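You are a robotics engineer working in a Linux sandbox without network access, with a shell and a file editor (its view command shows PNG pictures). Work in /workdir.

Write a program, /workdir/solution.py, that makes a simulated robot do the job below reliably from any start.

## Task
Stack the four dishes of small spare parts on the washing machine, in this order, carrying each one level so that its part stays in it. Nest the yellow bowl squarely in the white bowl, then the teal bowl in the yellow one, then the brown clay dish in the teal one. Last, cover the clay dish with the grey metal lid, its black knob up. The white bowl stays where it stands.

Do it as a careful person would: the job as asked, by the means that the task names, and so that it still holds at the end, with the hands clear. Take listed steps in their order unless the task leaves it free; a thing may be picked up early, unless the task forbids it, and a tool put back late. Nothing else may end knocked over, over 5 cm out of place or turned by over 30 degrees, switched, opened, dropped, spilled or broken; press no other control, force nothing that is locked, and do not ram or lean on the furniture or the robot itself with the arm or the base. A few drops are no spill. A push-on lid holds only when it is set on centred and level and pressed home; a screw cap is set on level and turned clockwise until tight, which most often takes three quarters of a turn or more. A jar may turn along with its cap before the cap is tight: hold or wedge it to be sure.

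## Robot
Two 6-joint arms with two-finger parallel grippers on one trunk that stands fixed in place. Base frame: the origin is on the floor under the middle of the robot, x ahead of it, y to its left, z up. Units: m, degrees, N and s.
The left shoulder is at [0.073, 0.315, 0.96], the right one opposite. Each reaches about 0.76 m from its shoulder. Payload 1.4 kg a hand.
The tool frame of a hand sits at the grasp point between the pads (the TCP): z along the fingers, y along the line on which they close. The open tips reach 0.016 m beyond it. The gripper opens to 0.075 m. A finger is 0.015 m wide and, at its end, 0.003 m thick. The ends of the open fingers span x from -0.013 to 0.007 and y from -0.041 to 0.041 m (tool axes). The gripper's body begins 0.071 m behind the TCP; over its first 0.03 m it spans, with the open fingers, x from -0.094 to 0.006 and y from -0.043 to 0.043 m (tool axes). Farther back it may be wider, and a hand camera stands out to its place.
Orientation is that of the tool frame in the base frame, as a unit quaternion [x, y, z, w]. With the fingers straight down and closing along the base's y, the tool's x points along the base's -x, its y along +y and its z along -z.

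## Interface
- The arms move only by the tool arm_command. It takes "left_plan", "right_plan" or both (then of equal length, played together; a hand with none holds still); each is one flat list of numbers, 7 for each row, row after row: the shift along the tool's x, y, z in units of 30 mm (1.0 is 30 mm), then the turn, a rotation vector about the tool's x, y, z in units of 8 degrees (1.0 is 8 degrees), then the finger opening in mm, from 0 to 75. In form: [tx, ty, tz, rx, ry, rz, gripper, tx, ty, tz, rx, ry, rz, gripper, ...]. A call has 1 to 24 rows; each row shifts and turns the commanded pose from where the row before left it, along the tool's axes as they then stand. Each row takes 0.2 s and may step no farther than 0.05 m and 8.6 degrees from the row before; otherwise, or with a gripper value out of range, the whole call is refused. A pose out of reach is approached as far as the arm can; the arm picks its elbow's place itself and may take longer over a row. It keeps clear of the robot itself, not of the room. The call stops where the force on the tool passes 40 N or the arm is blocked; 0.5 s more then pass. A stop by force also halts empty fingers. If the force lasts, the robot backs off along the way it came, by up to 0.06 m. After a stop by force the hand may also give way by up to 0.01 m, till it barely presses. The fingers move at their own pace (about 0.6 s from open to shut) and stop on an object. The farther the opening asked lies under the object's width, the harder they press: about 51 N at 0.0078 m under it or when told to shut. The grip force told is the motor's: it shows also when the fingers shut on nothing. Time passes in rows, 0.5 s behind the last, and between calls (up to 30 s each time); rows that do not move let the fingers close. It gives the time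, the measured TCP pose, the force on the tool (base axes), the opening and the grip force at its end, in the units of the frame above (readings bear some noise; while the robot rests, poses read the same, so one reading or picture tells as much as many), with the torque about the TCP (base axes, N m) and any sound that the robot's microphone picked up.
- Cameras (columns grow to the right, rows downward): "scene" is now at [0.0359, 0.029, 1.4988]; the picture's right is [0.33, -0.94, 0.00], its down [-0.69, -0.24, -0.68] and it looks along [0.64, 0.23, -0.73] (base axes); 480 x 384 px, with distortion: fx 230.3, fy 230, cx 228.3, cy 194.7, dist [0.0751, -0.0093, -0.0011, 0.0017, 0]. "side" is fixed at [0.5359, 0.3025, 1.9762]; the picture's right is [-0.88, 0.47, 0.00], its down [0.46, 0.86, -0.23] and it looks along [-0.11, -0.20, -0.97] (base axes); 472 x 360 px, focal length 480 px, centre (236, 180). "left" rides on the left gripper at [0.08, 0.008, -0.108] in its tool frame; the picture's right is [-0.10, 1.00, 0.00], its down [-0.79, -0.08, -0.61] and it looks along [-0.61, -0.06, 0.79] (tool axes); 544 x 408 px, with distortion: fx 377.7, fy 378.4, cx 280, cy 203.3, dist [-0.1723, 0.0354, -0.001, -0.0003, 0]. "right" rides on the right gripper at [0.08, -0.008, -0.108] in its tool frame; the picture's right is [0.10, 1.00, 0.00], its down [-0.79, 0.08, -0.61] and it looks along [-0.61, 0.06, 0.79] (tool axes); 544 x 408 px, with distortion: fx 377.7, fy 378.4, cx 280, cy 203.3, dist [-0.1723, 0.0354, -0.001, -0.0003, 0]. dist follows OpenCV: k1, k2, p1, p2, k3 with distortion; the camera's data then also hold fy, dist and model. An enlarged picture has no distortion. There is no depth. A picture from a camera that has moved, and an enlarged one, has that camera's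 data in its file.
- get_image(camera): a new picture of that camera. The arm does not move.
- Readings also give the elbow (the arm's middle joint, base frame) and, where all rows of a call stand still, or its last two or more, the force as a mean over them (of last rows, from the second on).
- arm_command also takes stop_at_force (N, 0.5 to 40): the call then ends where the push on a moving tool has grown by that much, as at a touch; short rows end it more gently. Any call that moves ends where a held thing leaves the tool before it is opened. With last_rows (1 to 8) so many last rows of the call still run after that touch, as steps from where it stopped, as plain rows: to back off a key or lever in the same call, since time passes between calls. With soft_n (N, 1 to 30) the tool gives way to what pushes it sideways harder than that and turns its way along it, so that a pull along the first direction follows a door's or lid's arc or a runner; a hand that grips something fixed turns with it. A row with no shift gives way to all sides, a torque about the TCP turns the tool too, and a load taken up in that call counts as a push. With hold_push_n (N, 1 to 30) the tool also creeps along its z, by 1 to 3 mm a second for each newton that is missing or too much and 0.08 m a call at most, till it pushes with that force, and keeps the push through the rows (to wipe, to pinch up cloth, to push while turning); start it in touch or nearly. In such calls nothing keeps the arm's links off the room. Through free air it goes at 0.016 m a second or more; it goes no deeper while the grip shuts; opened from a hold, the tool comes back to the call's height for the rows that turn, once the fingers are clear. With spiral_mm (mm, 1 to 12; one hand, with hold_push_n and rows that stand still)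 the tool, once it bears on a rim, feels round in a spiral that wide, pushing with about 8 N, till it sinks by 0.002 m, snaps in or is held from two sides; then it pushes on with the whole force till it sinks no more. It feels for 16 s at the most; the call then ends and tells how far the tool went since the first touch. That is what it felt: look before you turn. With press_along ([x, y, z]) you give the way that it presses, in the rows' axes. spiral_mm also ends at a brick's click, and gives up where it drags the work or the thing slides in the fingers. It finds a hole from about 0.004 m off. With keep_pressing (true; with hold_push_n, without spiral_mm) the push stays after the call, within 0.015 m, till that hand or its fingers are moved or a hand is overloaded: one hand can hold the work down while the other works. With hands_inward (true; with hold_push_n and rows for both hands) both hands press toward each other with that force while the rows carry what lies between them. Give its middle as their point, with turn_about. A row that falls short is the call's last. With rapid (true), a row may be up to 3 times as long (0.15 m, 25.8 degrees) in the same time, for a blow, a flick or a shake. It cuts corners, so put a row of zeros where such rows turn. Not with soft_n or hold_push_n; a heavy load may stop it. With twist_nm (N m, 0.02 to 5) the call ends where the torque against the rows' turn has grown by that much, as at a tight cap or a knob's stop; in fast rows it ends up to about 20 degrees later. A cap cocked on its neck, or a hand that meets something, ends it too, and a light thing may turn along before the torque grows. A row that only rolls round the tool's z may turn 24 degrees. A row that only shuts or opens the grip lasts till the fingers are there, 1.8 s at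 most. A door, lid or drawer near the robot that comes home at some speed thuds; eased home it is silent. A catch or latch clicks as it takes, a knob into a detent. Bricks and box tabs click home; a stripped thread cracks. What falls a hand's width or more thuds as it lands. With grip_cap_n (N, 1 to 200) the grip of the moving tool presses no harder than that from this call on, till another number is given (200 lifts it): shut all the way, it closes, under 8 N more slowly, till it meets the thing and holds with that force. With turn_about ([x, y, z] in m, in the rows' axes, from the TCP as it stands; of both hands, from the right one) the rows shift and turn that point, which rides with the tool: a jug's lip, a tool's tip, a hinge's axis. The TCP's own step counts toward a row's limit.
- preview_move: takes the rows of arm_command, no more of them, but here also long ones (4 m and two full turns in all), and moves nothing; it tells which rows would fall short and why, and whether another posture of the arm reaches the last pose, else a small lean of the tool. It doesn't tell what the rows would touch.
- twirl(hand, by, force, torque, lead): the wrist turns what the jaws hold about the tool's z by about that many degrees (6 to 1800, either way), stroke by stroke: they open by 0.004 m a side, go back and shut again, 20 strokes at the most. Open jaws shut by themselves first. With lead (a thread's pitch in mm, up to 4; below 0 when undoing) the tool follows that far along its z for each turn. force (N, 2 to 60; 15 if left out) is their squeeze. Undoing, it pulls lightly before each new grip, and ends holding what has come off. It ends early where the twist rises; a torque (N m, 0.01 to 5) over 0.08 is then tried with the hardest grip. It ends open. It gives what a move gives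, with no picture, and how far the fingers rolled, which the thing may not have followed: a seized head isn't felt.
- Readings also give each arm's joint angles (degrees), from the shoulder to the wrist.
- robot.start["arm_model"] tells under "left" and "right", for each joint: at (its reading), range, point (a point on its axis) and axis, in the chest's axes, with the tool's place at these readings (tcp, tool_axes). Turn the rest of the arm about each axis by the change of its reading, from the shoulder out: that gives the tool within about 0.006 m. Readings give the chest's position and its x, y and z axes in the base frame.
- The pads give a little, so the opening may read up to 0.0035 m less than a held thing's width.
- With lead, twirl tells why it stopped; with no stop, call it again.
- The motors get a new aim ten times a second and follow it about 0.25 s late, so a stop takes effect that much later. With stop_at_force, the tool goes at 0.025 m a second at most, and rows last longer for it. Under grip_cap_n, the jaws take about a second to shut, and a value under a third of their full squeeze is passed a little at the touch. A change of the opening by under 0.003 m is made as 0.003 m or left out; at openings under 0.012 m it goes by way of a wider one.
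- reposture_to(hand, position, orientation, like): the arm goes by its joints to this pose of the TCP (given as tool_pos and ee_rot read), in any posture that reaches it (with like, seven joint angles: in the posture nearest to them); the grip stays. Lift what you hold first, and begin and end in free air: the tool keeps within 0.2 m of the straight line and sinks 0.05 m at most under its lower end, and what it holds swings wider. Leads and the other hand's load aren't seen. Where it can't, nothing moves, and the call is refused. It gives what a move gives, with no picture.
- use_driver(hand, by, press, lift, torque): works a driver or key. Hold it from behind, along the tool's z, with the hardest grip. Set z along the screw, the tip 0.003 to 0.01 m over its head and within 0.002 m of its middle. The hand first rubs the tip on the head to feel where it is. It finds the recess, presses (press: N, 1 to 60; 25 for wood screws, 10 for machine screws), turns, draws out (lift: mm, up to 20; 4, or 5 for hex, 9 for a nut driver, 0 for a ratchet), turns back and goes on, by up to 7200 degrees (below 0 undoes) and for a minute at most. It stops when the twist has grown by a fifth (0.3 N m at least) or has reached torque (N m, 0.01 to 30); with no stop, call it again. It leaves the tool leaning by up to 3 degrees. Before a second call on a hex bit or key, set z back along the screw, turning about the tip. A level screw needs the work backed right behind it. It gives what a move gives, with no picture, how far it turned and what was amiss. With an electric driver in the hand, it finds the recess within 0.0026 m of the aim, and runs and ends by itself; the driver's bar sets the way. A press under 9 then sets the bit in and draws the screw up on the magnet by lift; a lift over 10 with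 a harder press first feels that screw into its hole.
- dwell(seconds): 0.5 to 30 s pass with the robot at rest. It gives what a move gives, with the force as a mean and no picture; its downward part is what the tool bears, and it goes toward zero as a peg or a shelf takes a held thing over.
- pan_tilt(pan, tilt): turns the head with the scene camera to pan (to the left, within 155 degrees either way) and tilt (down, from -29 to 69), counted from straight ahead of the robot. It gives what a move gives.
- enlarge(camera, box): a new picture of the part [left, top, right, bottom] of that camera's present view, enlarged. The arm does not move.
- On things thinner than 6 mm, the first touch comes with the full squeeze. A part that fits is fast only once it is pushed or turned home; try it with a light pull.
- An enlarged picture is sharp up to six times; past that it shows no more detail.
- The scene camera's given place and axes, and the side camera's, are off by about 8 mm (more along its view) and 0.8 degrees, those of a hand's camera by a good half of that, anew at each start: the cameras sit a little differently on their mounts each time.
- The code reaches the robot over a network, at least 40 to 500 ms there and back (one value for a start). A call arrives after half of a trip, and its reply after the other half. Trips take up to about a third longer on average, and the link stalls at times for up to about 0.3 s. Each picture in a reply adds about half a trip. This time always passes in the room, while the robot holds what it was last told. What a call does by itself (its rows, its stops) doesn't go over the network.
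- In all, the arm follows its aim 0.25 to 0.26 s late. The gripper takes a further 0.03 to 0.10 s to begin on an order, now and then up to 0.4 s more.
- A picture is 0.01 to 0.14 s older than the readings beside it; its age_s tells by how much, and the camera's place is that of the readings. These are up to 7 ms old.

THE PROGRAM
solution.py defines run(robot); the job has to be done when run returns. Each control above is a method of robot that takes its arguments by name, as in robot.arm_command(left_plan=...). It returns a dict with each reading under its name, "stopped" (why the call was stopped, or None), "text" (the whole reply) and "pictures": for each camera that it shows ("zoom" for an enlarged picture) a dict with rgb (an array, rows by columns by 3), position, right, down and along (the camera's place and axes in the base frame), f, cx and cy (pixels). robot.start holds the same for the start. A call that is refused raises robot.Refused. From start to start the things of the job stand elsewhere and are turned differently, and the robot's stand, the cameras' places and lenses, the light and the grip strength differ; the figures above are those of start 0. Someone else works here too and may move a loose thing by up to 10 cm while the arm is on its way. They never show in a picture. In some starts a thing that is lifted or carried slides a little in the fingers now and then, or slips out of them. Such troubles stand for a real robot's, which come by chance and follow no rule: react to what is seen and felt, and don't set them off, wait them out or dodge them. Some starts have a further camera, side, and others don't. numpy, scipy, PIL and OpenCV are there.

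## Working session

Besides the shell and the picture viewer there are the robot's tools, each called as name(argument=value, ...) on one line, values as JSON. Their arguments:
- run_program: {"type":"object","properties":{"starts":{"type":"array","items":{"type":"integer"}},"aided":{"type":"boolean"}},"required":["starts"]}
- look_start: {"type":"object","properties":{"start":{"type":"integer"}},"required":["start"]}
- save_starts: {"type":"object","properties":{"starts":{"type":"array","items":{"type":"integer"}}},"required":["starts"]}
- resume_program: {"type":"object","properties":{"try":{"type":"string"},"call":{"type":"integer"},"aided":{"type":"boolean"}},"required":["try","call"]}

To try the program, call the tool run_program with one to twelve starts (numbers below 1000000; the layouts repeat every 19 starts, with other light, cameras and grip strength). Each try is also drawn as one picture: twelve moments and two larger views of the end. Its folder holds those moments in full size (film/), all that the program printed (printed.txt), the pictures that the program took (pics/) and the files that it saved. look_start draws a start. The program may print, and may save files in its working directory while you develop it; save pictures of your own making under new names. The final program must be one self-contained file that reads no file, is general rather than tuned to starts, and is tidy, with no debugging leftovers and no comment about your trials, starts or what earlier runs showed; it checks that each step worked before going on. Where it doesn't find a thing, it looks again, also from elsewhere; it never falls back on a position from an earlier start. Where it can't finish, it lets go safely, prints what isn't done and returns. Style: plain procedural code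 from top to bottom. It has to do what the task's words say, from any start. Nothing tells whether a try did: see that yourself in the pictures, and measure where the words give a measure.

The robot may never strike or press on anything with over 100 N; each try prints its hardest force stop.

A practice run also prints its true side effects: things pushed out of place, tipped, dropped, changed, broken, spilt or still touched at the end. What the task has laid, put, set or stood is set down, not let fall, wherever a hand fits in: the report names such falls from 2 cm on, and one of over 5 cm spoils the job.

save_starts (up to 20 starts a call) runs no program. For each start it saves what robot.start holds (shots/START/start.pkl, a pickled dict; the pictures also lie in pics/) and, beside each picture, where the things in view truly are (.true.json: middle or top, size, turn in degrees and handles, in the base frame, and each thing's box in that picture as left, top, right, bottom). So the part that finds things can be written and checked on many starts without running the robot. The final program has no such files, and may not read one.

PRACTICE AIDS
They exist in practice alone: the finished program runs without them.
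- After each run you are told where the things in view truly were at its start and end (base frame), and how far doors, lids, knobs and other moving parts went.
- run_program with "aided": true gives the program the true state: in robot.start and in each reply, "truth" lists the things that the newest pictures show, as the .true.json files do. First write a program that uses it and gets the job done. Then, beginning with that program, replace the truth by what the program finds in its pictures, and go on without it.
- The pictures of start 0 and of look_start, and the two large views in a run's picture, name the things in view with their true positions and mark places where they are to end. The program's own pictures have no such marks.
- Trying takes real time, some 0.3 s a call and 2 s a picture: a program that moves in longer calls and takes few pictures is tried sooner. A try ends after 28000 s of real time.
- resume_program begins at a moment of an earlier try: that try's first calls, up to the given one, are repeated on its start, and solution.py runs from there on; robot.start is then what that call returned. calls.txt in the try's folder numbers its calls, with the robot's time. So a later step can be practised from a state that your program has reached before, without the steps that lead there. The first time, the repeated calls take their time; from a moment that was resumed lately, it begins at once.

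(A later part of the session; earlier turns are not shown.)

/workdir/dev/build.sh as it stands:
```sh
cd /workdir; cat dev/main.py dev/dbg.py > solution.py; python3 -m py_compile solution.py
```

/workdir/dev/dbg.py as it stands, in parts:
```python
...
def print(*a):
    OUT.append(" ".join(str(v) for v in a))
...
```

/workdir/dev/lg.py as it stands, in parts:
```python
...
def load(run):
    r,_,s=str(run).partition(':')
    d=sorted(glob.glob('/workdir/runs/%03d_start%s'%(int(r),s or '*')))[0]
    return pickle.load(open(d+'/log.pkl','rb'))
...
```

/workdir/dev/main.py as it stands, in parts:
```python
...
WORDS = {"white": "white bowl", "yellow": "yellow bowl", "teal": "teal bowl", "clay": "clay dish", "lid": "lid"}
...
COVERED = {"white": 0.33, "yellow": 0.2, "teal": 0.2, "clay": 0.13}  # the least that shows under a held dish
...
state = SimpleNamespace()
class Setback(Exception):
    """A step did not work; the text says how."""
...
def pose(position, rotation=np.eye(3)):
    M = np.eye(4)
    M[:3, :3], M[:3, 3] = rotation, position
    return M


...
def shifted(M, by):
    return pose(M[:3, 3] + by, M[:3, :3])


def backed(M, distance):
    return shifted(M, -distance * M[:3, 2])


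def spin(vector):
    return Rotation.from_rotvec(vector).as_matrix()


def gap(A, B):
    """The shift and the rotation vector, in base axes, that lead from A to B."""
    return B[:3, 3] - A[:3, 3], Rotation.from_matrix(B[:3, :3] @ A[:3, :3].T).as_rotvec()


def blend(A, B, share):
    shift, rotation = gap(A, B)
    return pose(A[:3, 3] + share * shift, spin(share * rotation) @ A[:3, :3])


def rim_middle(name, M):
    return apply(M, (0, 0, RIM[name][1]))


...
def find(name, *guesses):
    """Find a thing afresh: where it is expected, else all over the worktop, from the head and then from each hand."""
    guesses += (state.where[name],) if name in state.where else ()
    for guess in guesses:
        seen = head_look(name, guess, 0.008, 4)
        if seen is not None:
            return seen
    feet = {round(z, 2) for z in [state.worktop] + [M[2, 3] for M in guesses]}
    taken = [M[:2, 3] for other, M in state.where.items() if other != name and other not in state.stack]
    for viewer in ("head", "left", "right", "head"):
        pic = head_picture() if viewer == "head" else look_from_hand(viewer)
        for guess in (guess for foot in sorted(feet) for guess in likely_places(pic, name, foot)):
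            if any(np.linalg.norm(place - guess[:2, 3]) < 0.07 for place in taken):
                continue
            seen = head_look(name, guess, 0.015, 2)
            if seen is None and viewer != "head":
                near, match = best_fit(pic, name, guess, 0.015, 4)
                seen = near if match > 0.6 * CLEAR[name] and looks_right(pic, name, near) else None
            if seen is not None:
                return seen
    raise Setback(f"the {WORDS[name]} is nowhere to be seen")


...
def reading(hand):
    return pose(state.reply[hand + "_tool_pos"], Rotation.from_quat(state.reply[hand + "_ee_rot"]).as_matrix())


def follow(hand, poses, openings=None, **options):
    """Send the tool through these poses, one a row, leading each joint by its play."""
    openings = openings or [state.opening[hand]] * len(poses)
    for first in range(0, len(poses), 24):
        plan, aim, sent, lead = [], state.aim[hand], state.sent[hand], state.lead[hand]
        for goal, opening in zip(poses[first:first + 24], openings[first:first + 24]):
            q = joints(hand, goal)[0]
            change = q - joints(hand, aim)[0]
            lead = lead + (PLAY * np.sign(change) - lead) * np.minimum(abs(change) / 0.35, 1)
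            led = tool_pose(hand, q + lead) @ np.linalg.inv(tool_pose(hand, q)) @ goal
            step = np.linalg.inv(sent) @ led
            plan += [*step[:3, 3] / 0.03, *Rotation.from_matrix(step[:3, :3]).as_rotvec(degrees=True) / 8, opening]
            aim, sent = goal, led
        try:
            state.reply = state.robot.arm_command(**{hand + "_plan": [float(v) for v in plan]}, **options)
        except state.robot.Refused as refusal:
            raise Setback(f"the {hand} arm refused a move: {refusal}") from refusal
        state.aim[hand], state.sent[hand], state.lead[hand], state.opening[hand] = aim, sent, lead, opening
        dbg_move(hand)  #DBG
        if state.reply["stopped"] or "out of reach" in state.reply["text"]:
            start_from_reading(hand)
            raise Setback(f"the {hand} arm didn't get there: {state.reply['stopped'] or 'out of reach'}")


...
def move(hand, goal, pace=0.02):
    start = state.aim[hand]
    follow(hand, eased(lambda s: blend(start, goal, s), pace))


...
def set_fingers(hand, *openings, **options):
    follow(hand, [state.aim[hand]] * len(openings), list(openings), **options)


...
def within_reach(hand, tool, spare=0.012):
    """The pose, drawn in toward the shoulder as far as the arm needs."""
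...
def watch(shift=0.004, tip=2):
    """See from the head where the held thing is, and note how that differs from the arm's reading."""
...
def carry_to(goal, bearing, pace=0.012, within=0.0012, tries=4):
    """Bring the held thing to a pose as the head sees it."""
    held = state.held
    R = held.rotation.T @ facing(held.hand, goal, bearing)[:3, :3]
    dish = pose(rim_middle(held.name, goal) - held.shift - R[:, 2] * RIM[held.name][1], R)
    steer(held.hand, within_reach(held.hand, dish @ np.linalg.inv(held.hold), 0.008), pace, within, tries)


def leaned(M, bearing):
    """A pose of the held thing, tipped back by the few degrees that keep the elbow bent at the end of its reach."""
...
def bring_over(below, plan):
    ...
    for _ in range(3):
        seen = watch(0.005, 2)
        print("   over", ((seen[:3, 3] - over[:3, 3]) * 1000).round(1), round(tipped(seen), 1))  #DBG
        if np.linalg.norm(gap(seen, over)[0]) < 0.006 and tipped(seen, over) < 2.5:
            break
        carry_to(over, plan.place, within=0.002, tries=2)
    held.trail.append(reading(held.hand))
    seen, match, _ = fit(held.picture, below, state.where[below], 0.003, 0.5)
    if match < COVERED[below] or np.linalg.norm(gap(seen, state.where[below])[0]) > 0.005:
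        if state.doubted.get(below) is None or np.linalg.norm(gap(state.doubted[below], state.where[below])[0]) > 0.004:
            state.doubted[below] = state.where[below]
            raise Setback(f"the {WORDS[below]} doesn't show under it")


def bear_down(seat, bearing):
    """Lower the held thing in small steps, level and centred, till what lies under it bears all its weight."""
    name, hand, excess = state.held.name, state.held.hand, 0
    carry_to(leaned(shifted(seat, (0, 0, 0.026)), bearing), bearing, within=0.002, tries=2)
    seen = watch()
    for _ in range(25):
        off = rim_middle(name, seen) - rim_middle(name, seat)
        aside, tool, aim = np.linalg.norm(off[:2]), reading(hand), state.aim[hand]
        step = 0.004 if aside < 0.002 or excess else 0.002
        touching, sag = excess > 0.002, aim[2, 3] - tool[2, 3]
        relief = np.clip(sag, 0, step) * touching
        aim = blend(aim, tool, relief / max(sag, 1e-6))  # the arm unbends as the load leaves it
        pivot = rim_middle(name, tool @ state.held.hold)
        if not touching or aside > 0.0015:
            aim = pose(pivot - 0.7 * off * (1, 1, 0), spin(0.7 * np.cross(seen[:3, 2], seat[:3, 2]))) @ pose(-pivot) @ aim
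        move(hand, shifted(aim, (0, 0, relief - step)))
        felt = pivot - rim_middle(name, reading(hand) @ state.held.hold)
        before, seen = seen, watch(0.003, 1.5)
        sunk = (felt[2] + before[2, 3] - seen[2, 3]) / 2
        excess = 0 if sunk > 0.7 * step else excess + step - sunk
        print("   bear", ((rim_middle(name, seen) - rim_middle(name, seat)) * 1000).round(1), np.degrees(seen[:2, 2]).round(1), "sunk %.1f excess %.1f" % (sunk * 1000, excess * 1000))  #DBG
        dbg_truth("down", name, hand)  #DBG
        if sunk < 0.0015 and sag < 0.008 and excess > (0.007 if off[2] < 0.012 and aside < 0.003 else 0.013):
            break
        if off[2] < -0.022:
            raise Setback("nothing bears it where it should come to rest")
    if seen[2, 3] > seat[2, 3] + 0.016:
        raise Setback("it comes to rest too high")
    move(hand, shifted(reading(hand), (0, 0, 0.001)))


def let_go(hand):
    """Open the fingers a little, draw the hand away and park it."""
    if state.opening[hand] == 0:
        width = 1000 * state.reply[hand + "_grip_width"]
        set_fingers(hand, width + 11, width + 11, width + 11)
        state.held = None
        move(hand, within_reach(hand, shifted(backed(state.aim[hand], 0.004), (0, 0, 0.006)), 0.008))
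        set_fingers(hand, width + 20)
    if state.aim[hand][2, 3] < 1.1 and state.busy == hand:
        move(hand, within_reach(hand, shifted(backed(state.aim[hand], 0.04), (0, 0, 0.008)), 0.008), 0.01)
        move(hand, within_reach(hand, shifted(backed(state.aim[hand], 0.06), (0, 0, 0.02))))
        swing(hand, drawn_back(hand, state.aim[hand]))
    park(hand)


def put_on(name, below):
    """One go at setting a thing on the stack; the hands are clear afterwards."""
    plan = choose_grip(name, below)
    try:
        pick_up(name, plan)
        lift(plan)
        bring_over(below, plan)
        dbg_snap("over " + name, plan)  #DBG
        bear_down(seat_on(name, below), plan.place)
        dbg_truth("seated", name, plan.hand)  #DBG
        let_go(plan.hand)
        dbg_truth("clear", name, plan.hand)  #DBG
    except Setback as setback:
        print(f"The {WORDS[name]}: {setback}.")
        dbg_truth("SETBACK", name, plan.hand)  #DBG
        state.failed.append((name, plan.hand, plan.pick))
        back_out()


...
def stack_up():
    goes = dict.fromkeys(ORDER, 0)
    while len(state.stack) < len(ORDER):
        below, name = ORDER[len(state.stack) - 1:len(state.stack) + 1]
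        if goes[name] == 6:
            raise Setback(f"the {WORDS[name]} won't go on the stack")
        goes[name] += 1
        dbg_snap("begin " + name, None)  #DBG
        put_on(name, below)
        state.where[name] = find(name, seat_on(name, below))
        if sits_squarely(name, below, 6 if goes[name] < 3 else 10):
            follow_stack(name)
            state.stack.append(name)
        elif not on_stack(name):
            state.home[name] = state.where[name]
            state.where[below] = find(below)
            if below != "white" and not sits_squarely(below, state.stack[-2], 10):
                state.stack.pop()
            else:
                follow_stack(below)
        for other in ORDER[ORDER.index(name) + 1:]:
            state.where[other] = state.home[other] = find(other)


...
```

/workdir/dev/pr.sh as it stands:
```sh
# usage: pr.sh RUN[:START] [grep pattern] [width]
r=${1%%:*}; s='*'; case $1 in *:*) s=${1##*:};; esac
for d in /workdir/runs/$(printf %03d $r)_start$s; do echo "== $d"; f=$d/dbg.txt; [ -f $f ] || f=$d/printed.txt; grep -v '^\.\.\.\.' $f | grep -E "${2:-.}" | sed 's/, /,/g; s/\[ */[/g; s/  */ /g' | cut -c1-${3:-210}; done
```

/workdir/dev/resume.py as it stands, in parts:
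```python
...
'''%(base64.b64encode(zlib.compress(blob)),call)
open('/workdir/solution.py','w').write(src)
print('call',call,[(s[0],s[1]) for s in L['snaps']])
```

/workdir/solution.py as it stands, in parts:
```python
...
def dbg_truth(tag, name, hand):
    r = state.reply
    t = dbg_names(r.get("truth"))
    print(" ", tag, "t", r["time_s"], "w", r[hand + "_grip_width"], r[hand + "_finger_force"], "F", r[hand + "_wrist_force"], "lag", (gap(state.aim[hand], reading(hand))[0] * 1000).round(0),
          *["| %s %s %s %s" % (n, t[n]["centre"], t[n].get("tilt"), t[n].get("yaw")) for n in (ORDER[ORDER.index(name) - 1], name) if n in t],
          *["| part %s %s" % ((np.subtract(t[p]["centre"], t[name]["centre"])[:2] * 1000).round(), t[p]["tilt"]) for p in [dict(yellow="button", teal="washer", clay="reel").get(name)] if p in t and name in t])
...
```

```bash
cd /workdir && ls runs/019_start18 runs/019_start18/film | head -40; ls shots/3 shots/3/pics; python3 -c "
import json,glob
f=glob.glob('shots/3/pics/*scene*.true.json')[0]
d=json.load(open(f)); print(type(d), len(d))
for t in (d if isinstance(d,list) else d.get('things',[])):
    if 'peg' not in t['name']: print(t)
" | cut -c1-260 | head -30
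```

```text
runs/019_start18:
calls.txt
dbg.txt
film
film.png
log.pkl
pics
printed.txt
solution.py

runs/019_start18/film:
00_0s.png
01_28s.png
02_49s.png
03_71s.png
04_96s.png
05_120s.png
06_144s.png
07_185s.png
08_222s.png
09_277s.png
10_329s.png
11_395s.png
shots/3:
pics
start.pkl

shots/3/pics:
000_left.json
000_left.png
000_left.true.json
000_right.json
000_right.png
000_right.true.json
000_scene.json
000_scene.png
000_scene.true.json
000_side.json
000_side.png
000_side.true.json
<class 'dict'> 2
{'name': 'plastic bowl', 'centre': [0.5, 0.257, 0.883], 'size': [0.14, 0.133, 0.066], 'yaw': 90.0, 'tilt': 0, 'foot_top_z': [0.85, 0.916], 'box': [116, 186, 163, 225]}
{'name': 'breakfast bowl', 'top': [0.56, 0.057, 0.855], 'size': [0.065, 0.065], 'yaw': 90.0}
{'name': 'plastic bowl', 'centre': [0.68, -0.133, 0.883], 'size': [0.14, 0.133, 0.066], 'yaw': 90.0, 'tilt': 0, 'foot_top_z': [0.85, 0.916], 'box': [230, 147, 267, 178]}
{'name': 'mill bowl', 'top': [0.5, 0.257, 0.855], 'size': [0.061, 0.061], 'yaw': 90.0}
{'name': 'clay bowl', 'centre': [0.68, 0.237, 0.878], 'size': [0.14, 0.14, 0.056], 'yaw': 90.0, 'tilt': 0, 'foot_top_z': [0.85, 0.906], 'box': [135, 155, 172, 184]}
{'name': 'fruit bowl', 'top': [0.68, -0.133, 0.855], 'size': [0.061, 0.061], 'yaw': 90.0}
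{'name': 'pot lid', 'centre': [0.49, -0.138, 0.873], 'size': [0.166, 0.166, 0.046], 'yaw': -12.0, 'tilt': 0, 'foot_top_z': [0.85, 0.896], 'handles': [[0.49, -0.138, 0.89]], 'box': [234, 189, 280, 226]}
{'name': 'washing machine start button', 'centre': [0.404, -0.175, 0.76], 'handles': [[0.402, -0.175, 0.76]], 'moves': 'slides', 'axis': [1.0, 0.0, 0.0], 'now': -0.0, 'shut_open': [0.0, 0.002]}
{'name': 'coat button', 'centre': [0.5, 0.257, 0.857], 'size': [0.022, 0.022, 0.004], 'yaw': 90.0, 'tilt': 0, 'foot_top_z': [0.855, 0.859], 'box': [142, 210, 148, 215]}
{'name': 'washing machine soap drawer', 'centre': [0.487, 0.266, 0.77], 'handles': [[0.382, 0.27, 0.751]], 'moves': 'slides', 'axis': [-1.0, 0.0, 0.0], 'now': 0.0, 'shut_open': [0.0, 0.2], 'box': [115, 236, 177, 260]}
{'name': 'tumble dryer start button', 'centre': [0.384, 0.465, 0.76], 'handles': [[0.382, 0.465, 0.76]], 'moves': 'slides', 'axis': [1.0, 0.0, 0.0], 'now': -0.0, 'shut_open': [0.0, 0.002]}
{'name': 'washing machine program dial', 'centre': [0.396, 0.085, 0.776], 'handles': [[0.394, 0.085, 0.776]], 'moves': 'turns', 'axis': [1.0, 0.0, 0.0], 'pivot': [0.406, 0.085, 0.776], 'now': -0.0, 'shut_open': [0.0, 315.0], 'box': [190, 240, 204, 251]}
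{'name': 'washing machine power button', 'centre': [0.404, -0.07, 0.76], 'handles': [[0.402, -0.07, 0.76]], 'moves': 'slides', 'axis': [1.0, 0.0, 0.0], 'now': -0.0, 'shut_open': [0.0, 0.002]}
```

```bash
cd /workdir && python3 -c "
import json,glob
d=json.load(open('shots/3/pics/000_scene.true.json'))
for k,v in d.items():
    print(k, str(v)[:1200] if k!='things' else len(v))
"; python3 - <<'E'
import cv2
im=cv2.imread('/workdir/runs/019_start18/film.png');print(im.shape)
c=im[720:900,200:570]
cv2.imwrite('/workdir/pics/m.png',cv2.resize(c,None,fx=3.2,fy=3.2,interpolation=cv2.INTER_CUBIC))
E
```

```text
time_s 0.0
things 16
(1000, 1280, 3)
```

View /workdir/pics/m.png

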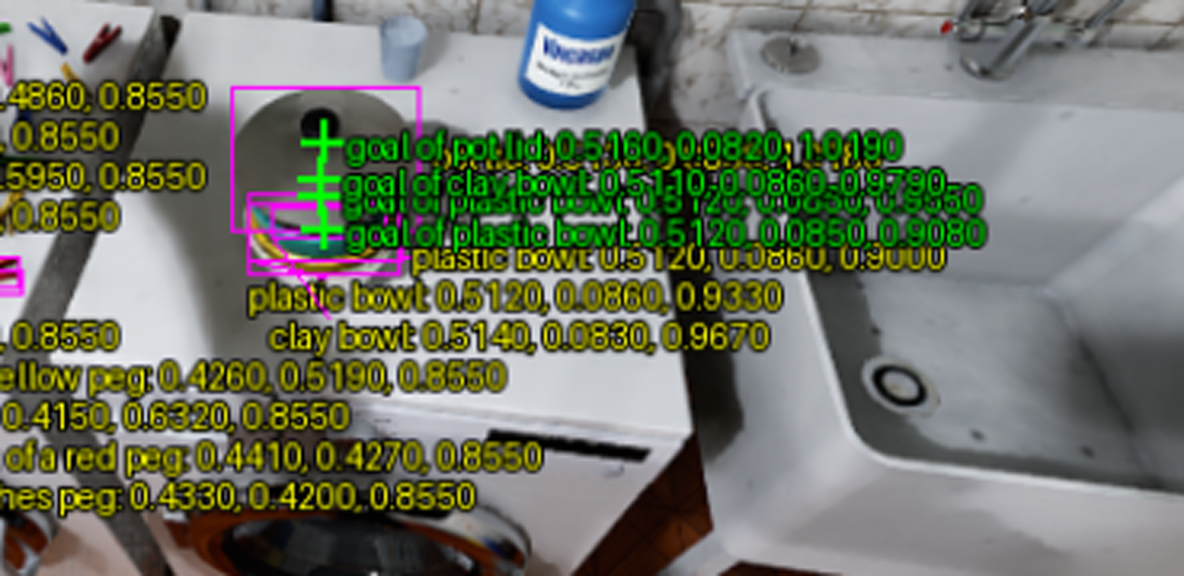

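```bash
cd /workdir && python3 - <<'E'
s=open('dev/main.py').read()
a=s.index('def bear_down');b=s.index('def let_go')
s=s[:a]+'''def bear_down(seat, bearing):
    """Lower the held thing in small steps, level and centred, till what lies under it bears all its weight."""
    name, hand, excess, touches = state.held.name, state.held.hand, 0, 0
    carry_to(leaned(shifted(seat, (0, 0, 0.026)), bearing), bearing, within=0.002, tries=2)
    seen = watch()
    off = rim_middle(name, seen) - rim_middle(name, seat)
    for _ in range(45):
        aside, tool, aim = np.linalg.norm(off[:2]), reading(hand), state.aim[hand]
        step = 0.004 if aside < 0.002 or excess else 0.002
        touching, sag = excess > 0.002, aim[2, 3] - tool[2, 3]
        relief = np.clip(sag, 0, step) * touching
        aim = blend(aim, tool, relief / max(sag, 1e-6))  # the arm unbends as the load leaves it
        pivot = rim_middle(name, tool @ state.held.hold)
        if not touching or aside > 0.003:
            aim = pose(pivot - 0.7 * off * (1, 1, 0), spin(0.7 * np.cross(seen[:3, 2], seat[:3, 2]))) @ pose(-pivot) @ aim
        move(hand, shifted(aim, (0, 0, relief - step)))
        felt = pivot - rim_middle(name, reading(hand) @ state.held.hold)
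        before, seen = seen, watch(0.003, 1.5)
        off = rim_middle(name, seen) - rim_middle(name, seat)
        sunk = (felt[2] + before[2, 3] - seen[2, 3]) / 2
        excess = 0 if sunk > 0.7 * step else excess + step - sunk
        print("   bear", (off * 1000).round(1), np.degrees(seen[:2, 2]).round(1), "sunk %.1f excess %.1f" % (sunk * 1000, excess * 1000))  #DBG
        dbg_truth("down", name, hand)  #DBG
        if off[2] < -0.022:
            raise Setback("nothing bears it where it should come to rest")
        resting = sunk < 0.0015 and excess > (0.007 if off[2] < 0.012 else 0.013)
        if resting and touches < 2 and np.linalg.norm(off[:2]) > (0.003 if name == "lid" else 0.0014):
            touches, excess = touches + 1, 0  # let go off the middle, it would roll aslant
            carry_to(shifted(seat, (0, 0, off[2] + 0.005)), bearing, tries=3)
            seen = watch()
            off = rim_middle(name, seen) - rim_middle(name, seat)
        elif resting and sag < 0.008:
            break
    if off[2] > 0.016:
        raise Setback("it comes to rest too high")
    move(hand, shifted(reading(hand), (0, 0, 0.001)))


'''+s[b:]
s=s.replace("if match < COVERED[below] or np.linalg.norm(gap(seen, state.where[below])[0]) > 0.005:","if match < COVERED[below] or np.linalg.norm(gap(seen, state.where[below])[0][:2]) > 0.008:")
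s=s.replace('''        try:
            state.reply = state.robot.arm_command(**{hand + "_plan": [float(v) for v in plan]}, **options)
        except state.robot.Refused as refusal:
            raise Setback(f"the {hand} arm refused a move: {refusal}") from refusal
''','''        state.reply = state.robot.arm_command(**{hand + "_plan": [float(v) for v in plan]}, **options)
''')
s=s.replace('''    except Setback as setback:
        print(f"The {WORDS''','''    except (Setback, state.robot.Refused) as setback:
        print(f"The {WORDS''')
s=s.replace('''        except Setback as setback:
            print(f"Backing''','''        except (Setback, state.robot.Refused) as setback:
            print(f"Backing''')
s=s.replace('''        set_fingers(hand, width + 11, width + 11, width + 11)
        state.held = None
        move(hand, within_reach(hand, shifted(backed(state.aim[hand], 0.004), (0, 0, 0.006)), 0.008))
        set_fingers(hand, width + 20)
''','''        set_fingers(hand, width + 11, width + 11, width + 11)
        state.held = None
        move(hand, within_reach(hand, shifted(backed(state.aim[hand], 0.004), (0, 0, 0.008)), 0.008))
        set_fingers(hand, width + 20)
''')
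open('dev/main.py','w').write(s)
E
sh dev/build.sh
# test build: force a re-seat of every dish, and force one search from the hands
python3 - <<'E'
s=open('/workdir/solution.py').read()
s=s.replace("6 if goes[name] < 3 else 10","0.01 if goes[name] < 2 else 6 if goes[name] < 3 else 10")
s=s.replace('for viewer in ("head", "left", "right", "head"):','for viewer in (("left", "right") if name in ("yellow", "teal") else ("right", "left")) + ("head",):\n        print("viewer", name, viewer)')
open('/workdir/solution.py','w').write(s)
E
python3 -m py_compile solution.py
```

```text
(no output)
```

run_program(starts=[18,16,3], aided=true)

```text
start 18: the program ran to its end; ended at 667 s after 489 calls; force stops 0; side effects: none; picture: runs/020_start18/film.png
truly, at the start (base frame, m): plastic bowl middle [0.45, 0.281, 0.883], turned 90.0 degrees; breakfast bowl top [0.51, 0.081, 0.855], turned 90.0 degrees; plastic bowl middle [0.63, -0.109, 0.883], turned 90.0 degrees; mill bowl top [0.45, 0.281, 0.855], turned 90.0 degrees; clay bowl middle [0.63, 0.261, 0.878], turned 90.0 degrees; fruit bowl top [0.63, -0.109, 0.855], turned 90.0 degrees; pot lid middle [0.435, -0.153, 0.873], turned -66.0 degrees; coat button middle [0.45, 0.281, 0.857], turned 90.0 degrees; washing machine start button middle [0.354, -0.225, 0.76], slid to -0.0 (shut 0.0, open 0.002); tumble dryer start button middle [0.334, 0.415, 0.76], slid to -0.0 (shut 0.0, open 0.002); clothes peg middle [0.433, 0.42, 0.855], turned 121.0 degrees; arm of a red peg middle [0.441, 0.427, 0.855], turned to -0.0 degrees (shut 0.0, open 22.0); washing machine soap drawer middle [0.437, 0.216, 0.77], slid to 0.0 (shut 0.0, open 0.2); washing machine power button middle [0.354, -0.12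, 0.76], slid to -0.0 (shut 0.0, open 0.002); clothes peg middle [0.456, 0.48, 0.855], turned 113.0 degrees; arm of a blue peg middle [0.465, 0.486, 0.855], turned to -0.0 degrees (shut 0.0, open 22.0)
truly, at the end (base frame, m): plastic bowl middle [0.506, 0.09, 0.896], turned 81.0 degrees; breakfast bowl top [0.507, 0.09, 0.855], turned 87.0 degrees; plastic bowl middle [0.506, 0.09, 0.928], turned 74.0 degrees; mill bowl top [0.506, 0.09, 0.868], turned 81.0 degrees; clay bowl middle [0.51, 0.088, 0.962], turned 78.0 degrees; fruit bowl top [0.506, 0.09, 0.9], turned 74.0 degrees; pot lid middle [0.506, 0.09, 1.013], turned -40.0 degrees; clothes peg middle [0.416, 0.524, 0.855], turned 53.0 degrees; arm of a yellow peg middle [0.426, 0.519, 0.855], turned to -0.0 degrees (shut 0.0, open 22.0); clothes peg middle [0.431, 0.585, 0.855], turned -164.0 degrees; arm of a pink peg middle [0.426, 0.595, 0.855], turned to -0.0 degrees (shut 0.0, open 22.0); clothes peg middle [0.456, 0.48, 0.855], turned 113.0 degrees; arm of a blue peg middle [0.465, 0.486, 0.855], turned to -0.0 degrees (shut 0.0, open 22.0); arm of a pink peg middle [0.415, 0.632, 0.855], turned to -0.0 degrees (shut 0.0, open 22.0); arm of a red peg middle [0.441, 0.427, 0.855], turned to -0.0 degrees (shut 0.0, open 22.0); clothes peg middle [0.433, 0.42, 0.855], turned 121.0 degrees
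truly, parts that move: washing machine start button slides from 0 (shut) to 2 (open) mm: -0 at the start, -0 to -0 on the way, -0 at the end; tumble dryer start button slides from 0 (shut) to 2 (open) mm: -0 at the start, -0 to -0 on the way, -0 at the end; arm of a red peg turns from 0 (shut) to 22 (open) degrees: -0 at the start, -0 to -0 on the way, -0 at the end; washing machine soap drawer slides from 0 (shut) to 200 (open) mm: 0 at the start, 0 to 0 on the way, 0 at the end; washing machine power button slides from 0 (shut) to 2 (open) mm: -0 at the start, -0 to -0 on the way, -0 at the end; arm of a blue peg turns from 0 (shut) to 22 (open) degrees: -0 at the start, -0 to -0 on the way, -0 at the end; arm of a yellow peg turns from 0 (shut) to 22 (open) degrees: -0 at the start, -0 to -0 on the way, -0 at the end; arm of a pink peg turns from 0 (shut) to 22 (open) degrees: -0 at the start, -0 to -0 on the way, -0 at the end
The teal bowl: the yellow bowl doesn't show under it.
The clay dish: it is no longer where it was seen.
Done: the dishes are stacked and covered.

start 16: the program ran to its end; ended at 771 s after 466 calls; force stops 0; side effects: button tipped; picture: runs/020_start16/film.png
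truly, at the start (base frame, m): plastic bowl middle [0.544, 0.25, 0.883], turned 90.0 degrees; breakfast bowl top [0.604, 0.05, 0.855], turned 90.0 degrees; plastic bowl middle [0.724, -0.14, 0.883], turned 90.0 degrees; mill bowl top [0.544, 0.25, 0.855], turned 90.0 degrees; clay bowl middle [0.724, 0.23, 0.878], turned 90.0 degrees; fruit bowl top [0.724, -0.14, 0.855], turned 90.0 degrees; pot lid middle [0.514, -0.186, 0.873], turned 0.0 degrees; washing machine start button middle [0.404, -0.225, 0.76], slid to -0.0 (shut 0.0, open 0.002); clothes peg middle [0.483, 0.42, 0.855], turned 121.0 degrees; arm of a red peg middle [0.491, 0.427, 0.855], turned to -0.0 degrees (shut 0.0, open 22.0); coat button middle [0.544, 0.25, 0.857], turned 90.0 degrees; tumble dryer start button middle [0.384, 0.415, 0.76], slid to -0.0 (shut 0.0, open 0.002); washing machine soap drawer middle [0.487, 0.216, 0.77], slid to 0.0 (shut 0.0, open 0.2); clothes peg middle [0.506, 0.48, 0.855], turned 113.0 degrees; arm of a blue peg middle [0.515, 0.486, 0.855], turned to -0.0 degrees (shut 0.0, open 22.0); washing machine power button middle [0.404, -0.12, 0.76], slid to -0.0 (shut 0.0, open 0.002)
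truly, at the end (base frame, m): plastic bowl middle [0.615, 0.037, 0.896], turned 99.0 degrees; breakfast bowl top [0.613, 0.038, 0.855], turned 99.0 degrees; plastic bowl middle [0.611, 0.036, 0.923], turned 99.0 degrees; mill bowl top [0.618, 0.037, 0.868], turned 99.0 degrees; clay bowl middle [0.608, 0.035, 0.96], turned 73.0 degrees; fruit bowl top [0.613, 0.037, 0.895], turned 99.0 degrees; pot lid middle [0.607, 0.035, 1.011], turned 20.0 degrees; clothes peg middle [0.466, 0.524, 0.855], turned 53.0 degrees; arm of a yellow peg middle [0.476, 0.519, 0.855], turned to -0.0 degrees (shut 0.0, open 22.0); clothes peg middle [0.481, 0.585, 0.855], turned -164.0 degrees; arm of a pink peg middle [0.476, 0.595, 0.855], turned to -0.0 degrees (shut 0.0, open 22.0); clothes peg middle [0.506, 0.48, 0.855], turned 113.0 degrees; arm of a pink peg middle [0.465, 0.632, 0.855], turned to -0.0 degrees (shut 0.0, open 22.0); arm of a blue peg middle [0.515, 0.486, 0.855], turned to -0.0 degrees (shut 0.0, open 22.0); clothes peg middle [0.465, 0.643, 0.855], turned -10.0 degrees; clothes peg middle [0.483, 0.42, 0.855], turned 121.0 degrees
truly, parts that move: washing machine start button slides from 0 (shut) to 2 (open) mm: -0 at the start, -0 to -0 on the way, -0 at the end; arm of a red peg turns from 0 (shut) to 22 (open) degrees: -0 at the start, -0 to -0 on the way, -0 at the end; tumble dryer start button slides from 0 (shut) to 2 (open) mm: -0 at the start, -0 to -0 on the way, -0 at the end; washing machine soap drawer slides from 0 (shut) to 200 (open) mm: 0 at the start, 0 to 0 on the way, 0 at the end; arm of a blue peg turns from 0 (shut) to 22 (open) degrees: -0 at the start, -0 to -0 on the way, -0 at the end; washing machine power button slides from 0 (shut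) to 2 (open) mm: -0 at the start, -0 to -0 on the way, -0 at the end; arm of a yellow peg turns from 0 (shut) to 22 (open) degrees: -0 at the start, -0 to -0 on the way, -0 at the end; arm of a green peg turns from 0 (shut) to 22 (open) degrees: -0 at the start, -0 to -0 on the way, -0 at the end
The yellow bowl: the fingers shut on nothing.
The clay dish: it is no longer where it was seen.
The lid: it is no longer where it was seen.
Done: the dishes are stacked and covered.

start 3: the program ran to its end; ended at 841 s after 684 calls; force stops 0; side effects: nut was pushed out of place; breakfast bowl was pushed out of place; picture: runs/020_start3/film.png
truly, at the start (base frame, m): plastic bowl middle [0.5, 0.257, 0.883], turned 90.0 degrees; breakfast bowl top [0.56, 0.057, 0.855], turned 90.0 degrees; plastic bowl middle [0.68, -0.133, 0.883], turned 90.0 degrees; mill bowl top [0.5, 0.257, 0.855], turned 90.0 degrees; clay bowl middle [0.68, 0.237, 0.878], turned 90.0 degrees; fruit bowl top [0.68, -0.133, 0.855], turned 90.0 degrees; pot lid middle [0.49, -0.138, 0.873], turned -12.0 degrees; washing machine start button middle [0.404, -0.175, 0.76], slid to -0.0 (shut 0.0, open 0.002); coat button middle [0.5, 0.257, 0.857], turned 90.0 degrees; washing machine soap drawer middle [0.487, 0.266, 0.77], slid to 0.0 (shut 0.0, open 0.2); tumble dryer start button middle [0.384, 0.465, 0.76], slid to -0.0 (shut 0.0, open 0.002); clothes peg middle [0.483, 0.47, 0.855], turned 121.0 degrees; arm of a red peg middle [0.491, 0.477, 0.855], turned to -0.0 degrees (shut 0.0, open 22.0); washing machine program dial middle [0.396, 0.085, 0.776], turned to -0.0 degrees (shut 0.0, open 315.0); washing machine power button middle [0.404, -0.07, 0.76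], slid to -0.0 (shut 0.0, open 0.002); clothes peg middle [0.506, 0.53, 0.855], turned 113.0 degrees
truly, at the end (base frame, m): plastic bowl middle [0.571, 0.045, 0.894], turned 116.0 degrees; breakfast bowl top [0.569, 0.042, 0.855], turned 152.0 degrees; plastic bowl middle [0.568, 0.039, 0.921], turned 116.0 degrees; mill bowl top [0.574, 0.049, 0.866], turned 116.0 degrees; clay bowl middle [0.563, 0.038, 0.955], turned 76.0 degrees; fruit bowl top [0.569, 0.04, 0.893], turned 116.0 degrees; pot lid middle [0.568, 0.038, 1.005], turned 6.0 degrees; clothes peg middle [0.466, 0.574, 0.855], turned 53.0 degrees; arm of a yellow peg middle [0.476, 0.569, 0.855], turned to -0.0 degrees (shut 0.0, open 22.0); clothes peg middle [0.483, 0.47, 0.855], turned 121.0 degrees; arm of a red peg middle [0.491, 0.477, 0.855], turned to -0.0 degrees (shut 0.0, open 22.0); clothes peg middle [0.506, 0.53, 0.855], turned 113.0 degrees; arm of a blue peg middle [0.515, 0.536, 0.855], turned to -0.0 degrees (shut 0.0, open 22.0); clothes peg middle [0.481, 0.635, 0.855], turned -164.0 degrees; arm of a pink peg middle [0.476, 0.645, 0.855], turned to -0.0 degrees (shut 0.0, open 22.0); arm of a pink peg middle [0.465, 0.682, 0.855], turned to -0.0 degrees (shut 0.0, open 22.0)
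truly, parts that move: washing machine start button slides from 0 (shut) to 2 (open) mm: -0 at the start, -0 to -0 on the way, -0 at the end; washing machine soap drawer slides from 0 (shut) to 200 (open) mm: 0 at the start, 0 to 0 on the way, 0 at the end; tumble dryer start button slides from 0 (shut) to 2 (open) mm: -0 at the start, -0 to -0 on the way, -0 at the end; arm of a red peg turns from 0 (shut) to 22 (open) degrees: -0 at the start, -0 to -0 on the way, -0 at the end; washing machine program dial turns from 0 (shut) to 315 (open) degrees: -0 at the start, -0 to -0 on the way, -0 at the end; washing machine power button slides from 0 (shut) to 2 (open) mm: -0 at the start, -0 to -0 on the way, -0 at the end; arm of a blue peg turns from 0 (shut) to 22 (open) degrees: -0 at the start, -0 to -0 on the way, -0 at the end; arm of a green peg turns from 0 (shut) to 22 (open) degrees: -0 at the start, -0 to -0 on the way, -0 at the end
The yellow bowl: nothing bears it where it should come to rest.
The clay dish: it is no longer where it was seen.
Done: the dishes are stacked and covered.
!! jump white t 291.0 293.0 [0.547 0.041 0.883] [0.564 0.038 0.883] tool 0.10 -> 0.11
```

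```bash
cd /workdir && sh dev/pr.sh 20 'plan|stands|The |Not|Giving|^==|clear|viewer|touch|SETB' 200 | sed -E 's/ F \[[^|]*//' | grep -v "stands" | cut -c1-175
```

```text
== /workdir/runs/020_start16
viewer yellow left
viewer teal left
viewer clay right
viewer lid right
viewer white right
plan yellow left 120 130 45 0.4
 touch t 120.3 w 0.0026 8.9| white [0.604,0.05,0.883] -1 90.0 | yellow [0.55,0.256,0.885] 2 99.0 | part [8. 0.] 2
 clear t 208.2 w 0.075 0.1| white [0.603,0.051,0.883] -1 89.0 | yellow [0.605,0.049,0.896] 0 89.0
plan yellow left 120 130 45 6.7
 touch t 237.3 w 0.0002 0.1| white [0.606,0.045,0.883] 0 89.0 | yellow [0.606,0.044,0.896] 0 89.0 | part [15. 21.] 180
The yellow bowl: the fingers shut on nothing.
 SETBACK t 238.6 w 0.0002 0.0| white [0.606,0.045,0.883] 0 89.0 | yellow [0.606,0.044,0.896] 0 89.0 | part [15. 21.] 180
plan teal right -120 -120 55 3.1
 touch t 287.5 w 0.0058 8.4| yellow [0.606,0.039,0.896] 0 88.0 | teal [0.734,-0.144,0.884] 1 82.0 | part [3. 5.] 1
 clear t 352.7 w 0.0745 0.0| yellow [0.606,0.039,0.896] 0 88.0 | teal [0.605,0.039,0.93] 1 101.0
plan teal left 130 120 50 2.2
 touch t 386.7 w 0.0075 9.5| yellow [0.612,0.041,0.897] 4 95.0 | teal [0.613,0.043,0.931] 4 110.0 | part [5. 2.] 4
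 clear t 473.8 w 0.075 0.1| yellow [0.616,0.036,0.897] 6 98.0 | teal [0.611,0.036,0.924] 2 99.0
plan clay left 120 120 50 2.6
 touch t 507.5 w 0.0044 6.4| teal [0.611,0.036,0.924] 2 99.0 | clay [0.73,0.234,0.878] 0 94.0 | part [0. -1.] 0
 clear t 607.2 w 0.075 0.1| teal [0.611,0.036,0.923] 3 99.0 | clay [0.608,0.035,0.96] 2 73.0
plan clay right -120 -130 65 3.1
The clay dish: it is no longer where it was seen.
 SETBACK t 635.6 w 0.0445 0.0| teal [0.611,0.036,0.923] 3 99.0 | clay [0.608,0.035,0.96] 2 73.0 | part [0. -1.] 2
plan lid left 90 90 55 6.7
 touch t 681.0 w 0.0333 3.7| clay [0.608,0.035,0.96] 2 73.0 | lid [0.514,-0.186,0.873] 0 0.0
 clear t 742.8 w 0.0746 0.0| clay [0.608,0.035,0.96] 2 73.0 | lid [0.607,0.035,1.011] 2 20.0
plan lid left 90 90 60 1.5
The lid: it is no longer where it was seen.
 SETBACK t 755.2 w 0.0746 0.1| clay [0.608,0.035,0.96] 2 73.0 | lid [0.607,0.035,1.011] 2 20.0
== /workdir/runs/020_start18
viewer yellow left
viewer teal left
viewer clay right
viewer lid right
viewer white right
plan yellow left 120 120 40 0.3
 touch t 105.1 w 0.0026 8.6| white [0.51,0.081,0.883] -1 90.0 | yellow [0.459,0.288,0.885] 2 102.0 | part [5. 3.] 2
 clear t 169.0 w 0.075 0.0| white [0.508,0.088,0.883] -1 89.0 | yellow [0.508,0.089,0.9] 3 80.0
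plan yellow left 120 120 40 3.8
 touch t 191.2 w 0.0018 31.5| white [0.507,0.089,0.883] 0 89.0 | yellow [0.507,0.089,0.902] 1 80.0 | part [6. 2.] 1
 clear t 243.2 w 0.0744 0.1| white [0.507,0.09,0.883] -1 88.0 | yellow [0.507,0.09,0.896] 0 81.0
plan teal right -130 -130 45 0.4
 touch t 269.1 w 0.0026 9.5| yellow [0.507,0.09,0.896] 0 81.0 | teal [0.632,-0.114,0.884] 1 85.0 | part [6. 1.] 1
The teal bowl: the yellow bowl doesn't show under it.
 SETBACK t 286.2 w 0.0024 16.2| yellow [0.507,0.09,0.896] 0 81.0 | teal [0.508,0.092,0.986] 1 106.0 | part [6. 3.] 1
plan teal right -110 -130 45 0.6
 touch t 352.5 w 0.0036 22.6| yellow [0.507,0.09,0.896] 0 81.0 | teal [0.644,-0.116,0.887] 3 72.0 | part [21. 9.] 3
 clear t 406.6 w 0.075 0.0| yellow [0.507,0.09,0.896] 0 80.0 | teal [0.507,0.09,0.928] 1 72.0
plan clay left 120 120 40 0.5
 touch t 427.9 w 0.0046 7.0| teal [0.507,0.09,0.928] 1 72.0 | clay [0.636,0.265,0.878] 1 97.0 | part [2. 0.] 1
 clear t 481.8 w 0.075 0.1| teal [0.507,0.09,0.928] 1 73.0 | clay [0.509,0.088,0.962] 5 77.0
plan clay right -120 -130 65 2.7
The clay dish: it is no longer where it was seen.
 SETBACK t 502.3 w 0.045 0.1| teal [0.507,0.09,0.928] 1 73.0 | clay [0.509,0.088,0.962] 5 77.0 | part [2. -1.] 5
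plan lid left 90 90 45 0.7
 touch t 541.1 w 0.0332 7.1| clay [0.509,0.088,0.962] 5 77.0 | lid [0.433,-0.155,0.873] 0 -66.0
 clear t 593.2 w 0.0748 0.1| clay [0.509,0.088,0.962] 6 77.0 | lid [0.507,0.09,1.013] 6 -40.0
plan lid left 90 90 40 0.2
 touch t 613.0 w 0.0332 6.5| clay [0.509,0.088,0.962] 6 77.0 | lid [0.507,0.089,1.013] 6 -40.0
 clear t 666.9 w 0.075 0.1| clay [0.51,0.088,0.962] 5 78.0 | lid [0.506,0.09,1.013] 5 -40.0
== /workdir/runs/020_start3
viewer yellow left
viewer teal left
viewer clay right
viewer lid right
viewer white right
plan yellow left 120 120 40 0.3
 touch t 104.9 w 0.0025 8.1| white [0.56,0.057,0.883] -1 90.0 | yellow [0.501,0.261,0.884] 1 93.0 | part [6. -3.] 1
 clear t 150.8 w 0.075 0.1| white [0.56,0.057,0.883] -1 90.0 | yellow [0.56,0.057,0.906] 0 72.0
plan yellow right -120 -130 50 5.4
 touch t 173.7 w 0.006 7.2| white [0.565,0.058,0.883] 0 84.0 | yellow [0.565,0.058,0.907] 1 66.0 | part [5. -4.] 1
The yellow bowl: nothing bears it where it should come to rest.
 SETBACK t 225.9 w 0.0055 17.0| white [0.539,0.05,0.883] 0 91.0 | yellow [0.54,0.052,0.9] 3 56.0 | part [4. -4.] 3
plan yellow left 110 120 40 0.8
 touch t 293.0 w 0.0025 4.0| white [0.564,0.038,0.883] 0 138.0 | yellow [0.568,0.046,0.907] 20 101.0 | part [-7. -15.] 20
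 clear t 351.7 w 0.075 0.1| white [0.563,0.039,0.883] -1 138.0 | yellow [0.563,0.04,0.894] 6 102.0
plan teal right -120 -130 50 0.8
 touch t 379.3 w 0.006 7.1| yellow [0.563,0.04,0.894] 6 102.0 | teal [0.686,-0.137,0.885] 3 83.0 | part [3. 6.] 3
 clear t 456.6 w 0.0745 0.0| yellow [0.562,0.045,0.894] 12 96.0 | teal [0.557,0.039,0.921] 5 94.0
plan teal left 120 130 40 3.3
 touch t 485.5 w 0.002 52.6| yellow [0.57,0.043,0.894] 7 110.0 | teal [0.569,0.038,0.923] 4 107.0 | part [3. 6.] 4
 clear t 553.2 w 0.075 0.0| yellow [0.571,0.044,0.894] 8 116.0 | teal [0.568,0.039,0.922] 1 115.0
plan clay left 120 120 45 1.2
 touch t 576.3 w 0.0095 3.7| teal [0.568,0.039,0.922] 1 115.0 | clay [0.692,0.24,0.878] 0 99.0 | part [0. -1.] 0
 clear t 651.3 w 0.075 0.1| teal [0.568,0.039,0.921] 2 115.0 | clay [0.564,0.039,0.956] 4 76.0
plan clay left 150 120 65 4.3
The clay dish: it is no longer where it was seen.
 SETBACK t 674.0 w 0.0455 0.0| teal [0.568,0.039,0.921] 2 115.0 | clay [0.564,0.039,0.956] 4 76.0 | part [-1. -1.] 4
plan lid left 90 90 50 1.4
 touch t 722.4 w 0.0333 6.2| clay [0.564,0.039,0.956] 4 76.0 | lid [0.488,-0.14,0.873] 0 -12.0
 clear t 772.3 w 0.075 0.0| clay [0.563,0.039,0.955] 3 76.0 | lid [0.565,0.037,1.006] 3 6.0
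plan lid left 90 90 55 1.1
 touch t 792.5 w 0.033 5.9| clay [0.563,0.039,0.955] 3 76.0 | lid [0.565,0.037,1.006] 3 6.0
 clear t 840.8 w 0.075 0.1| clay [0.563,0.038,0.955] 5 76.0 | lid [0.568,0.038,1.005] 5 6.0
```

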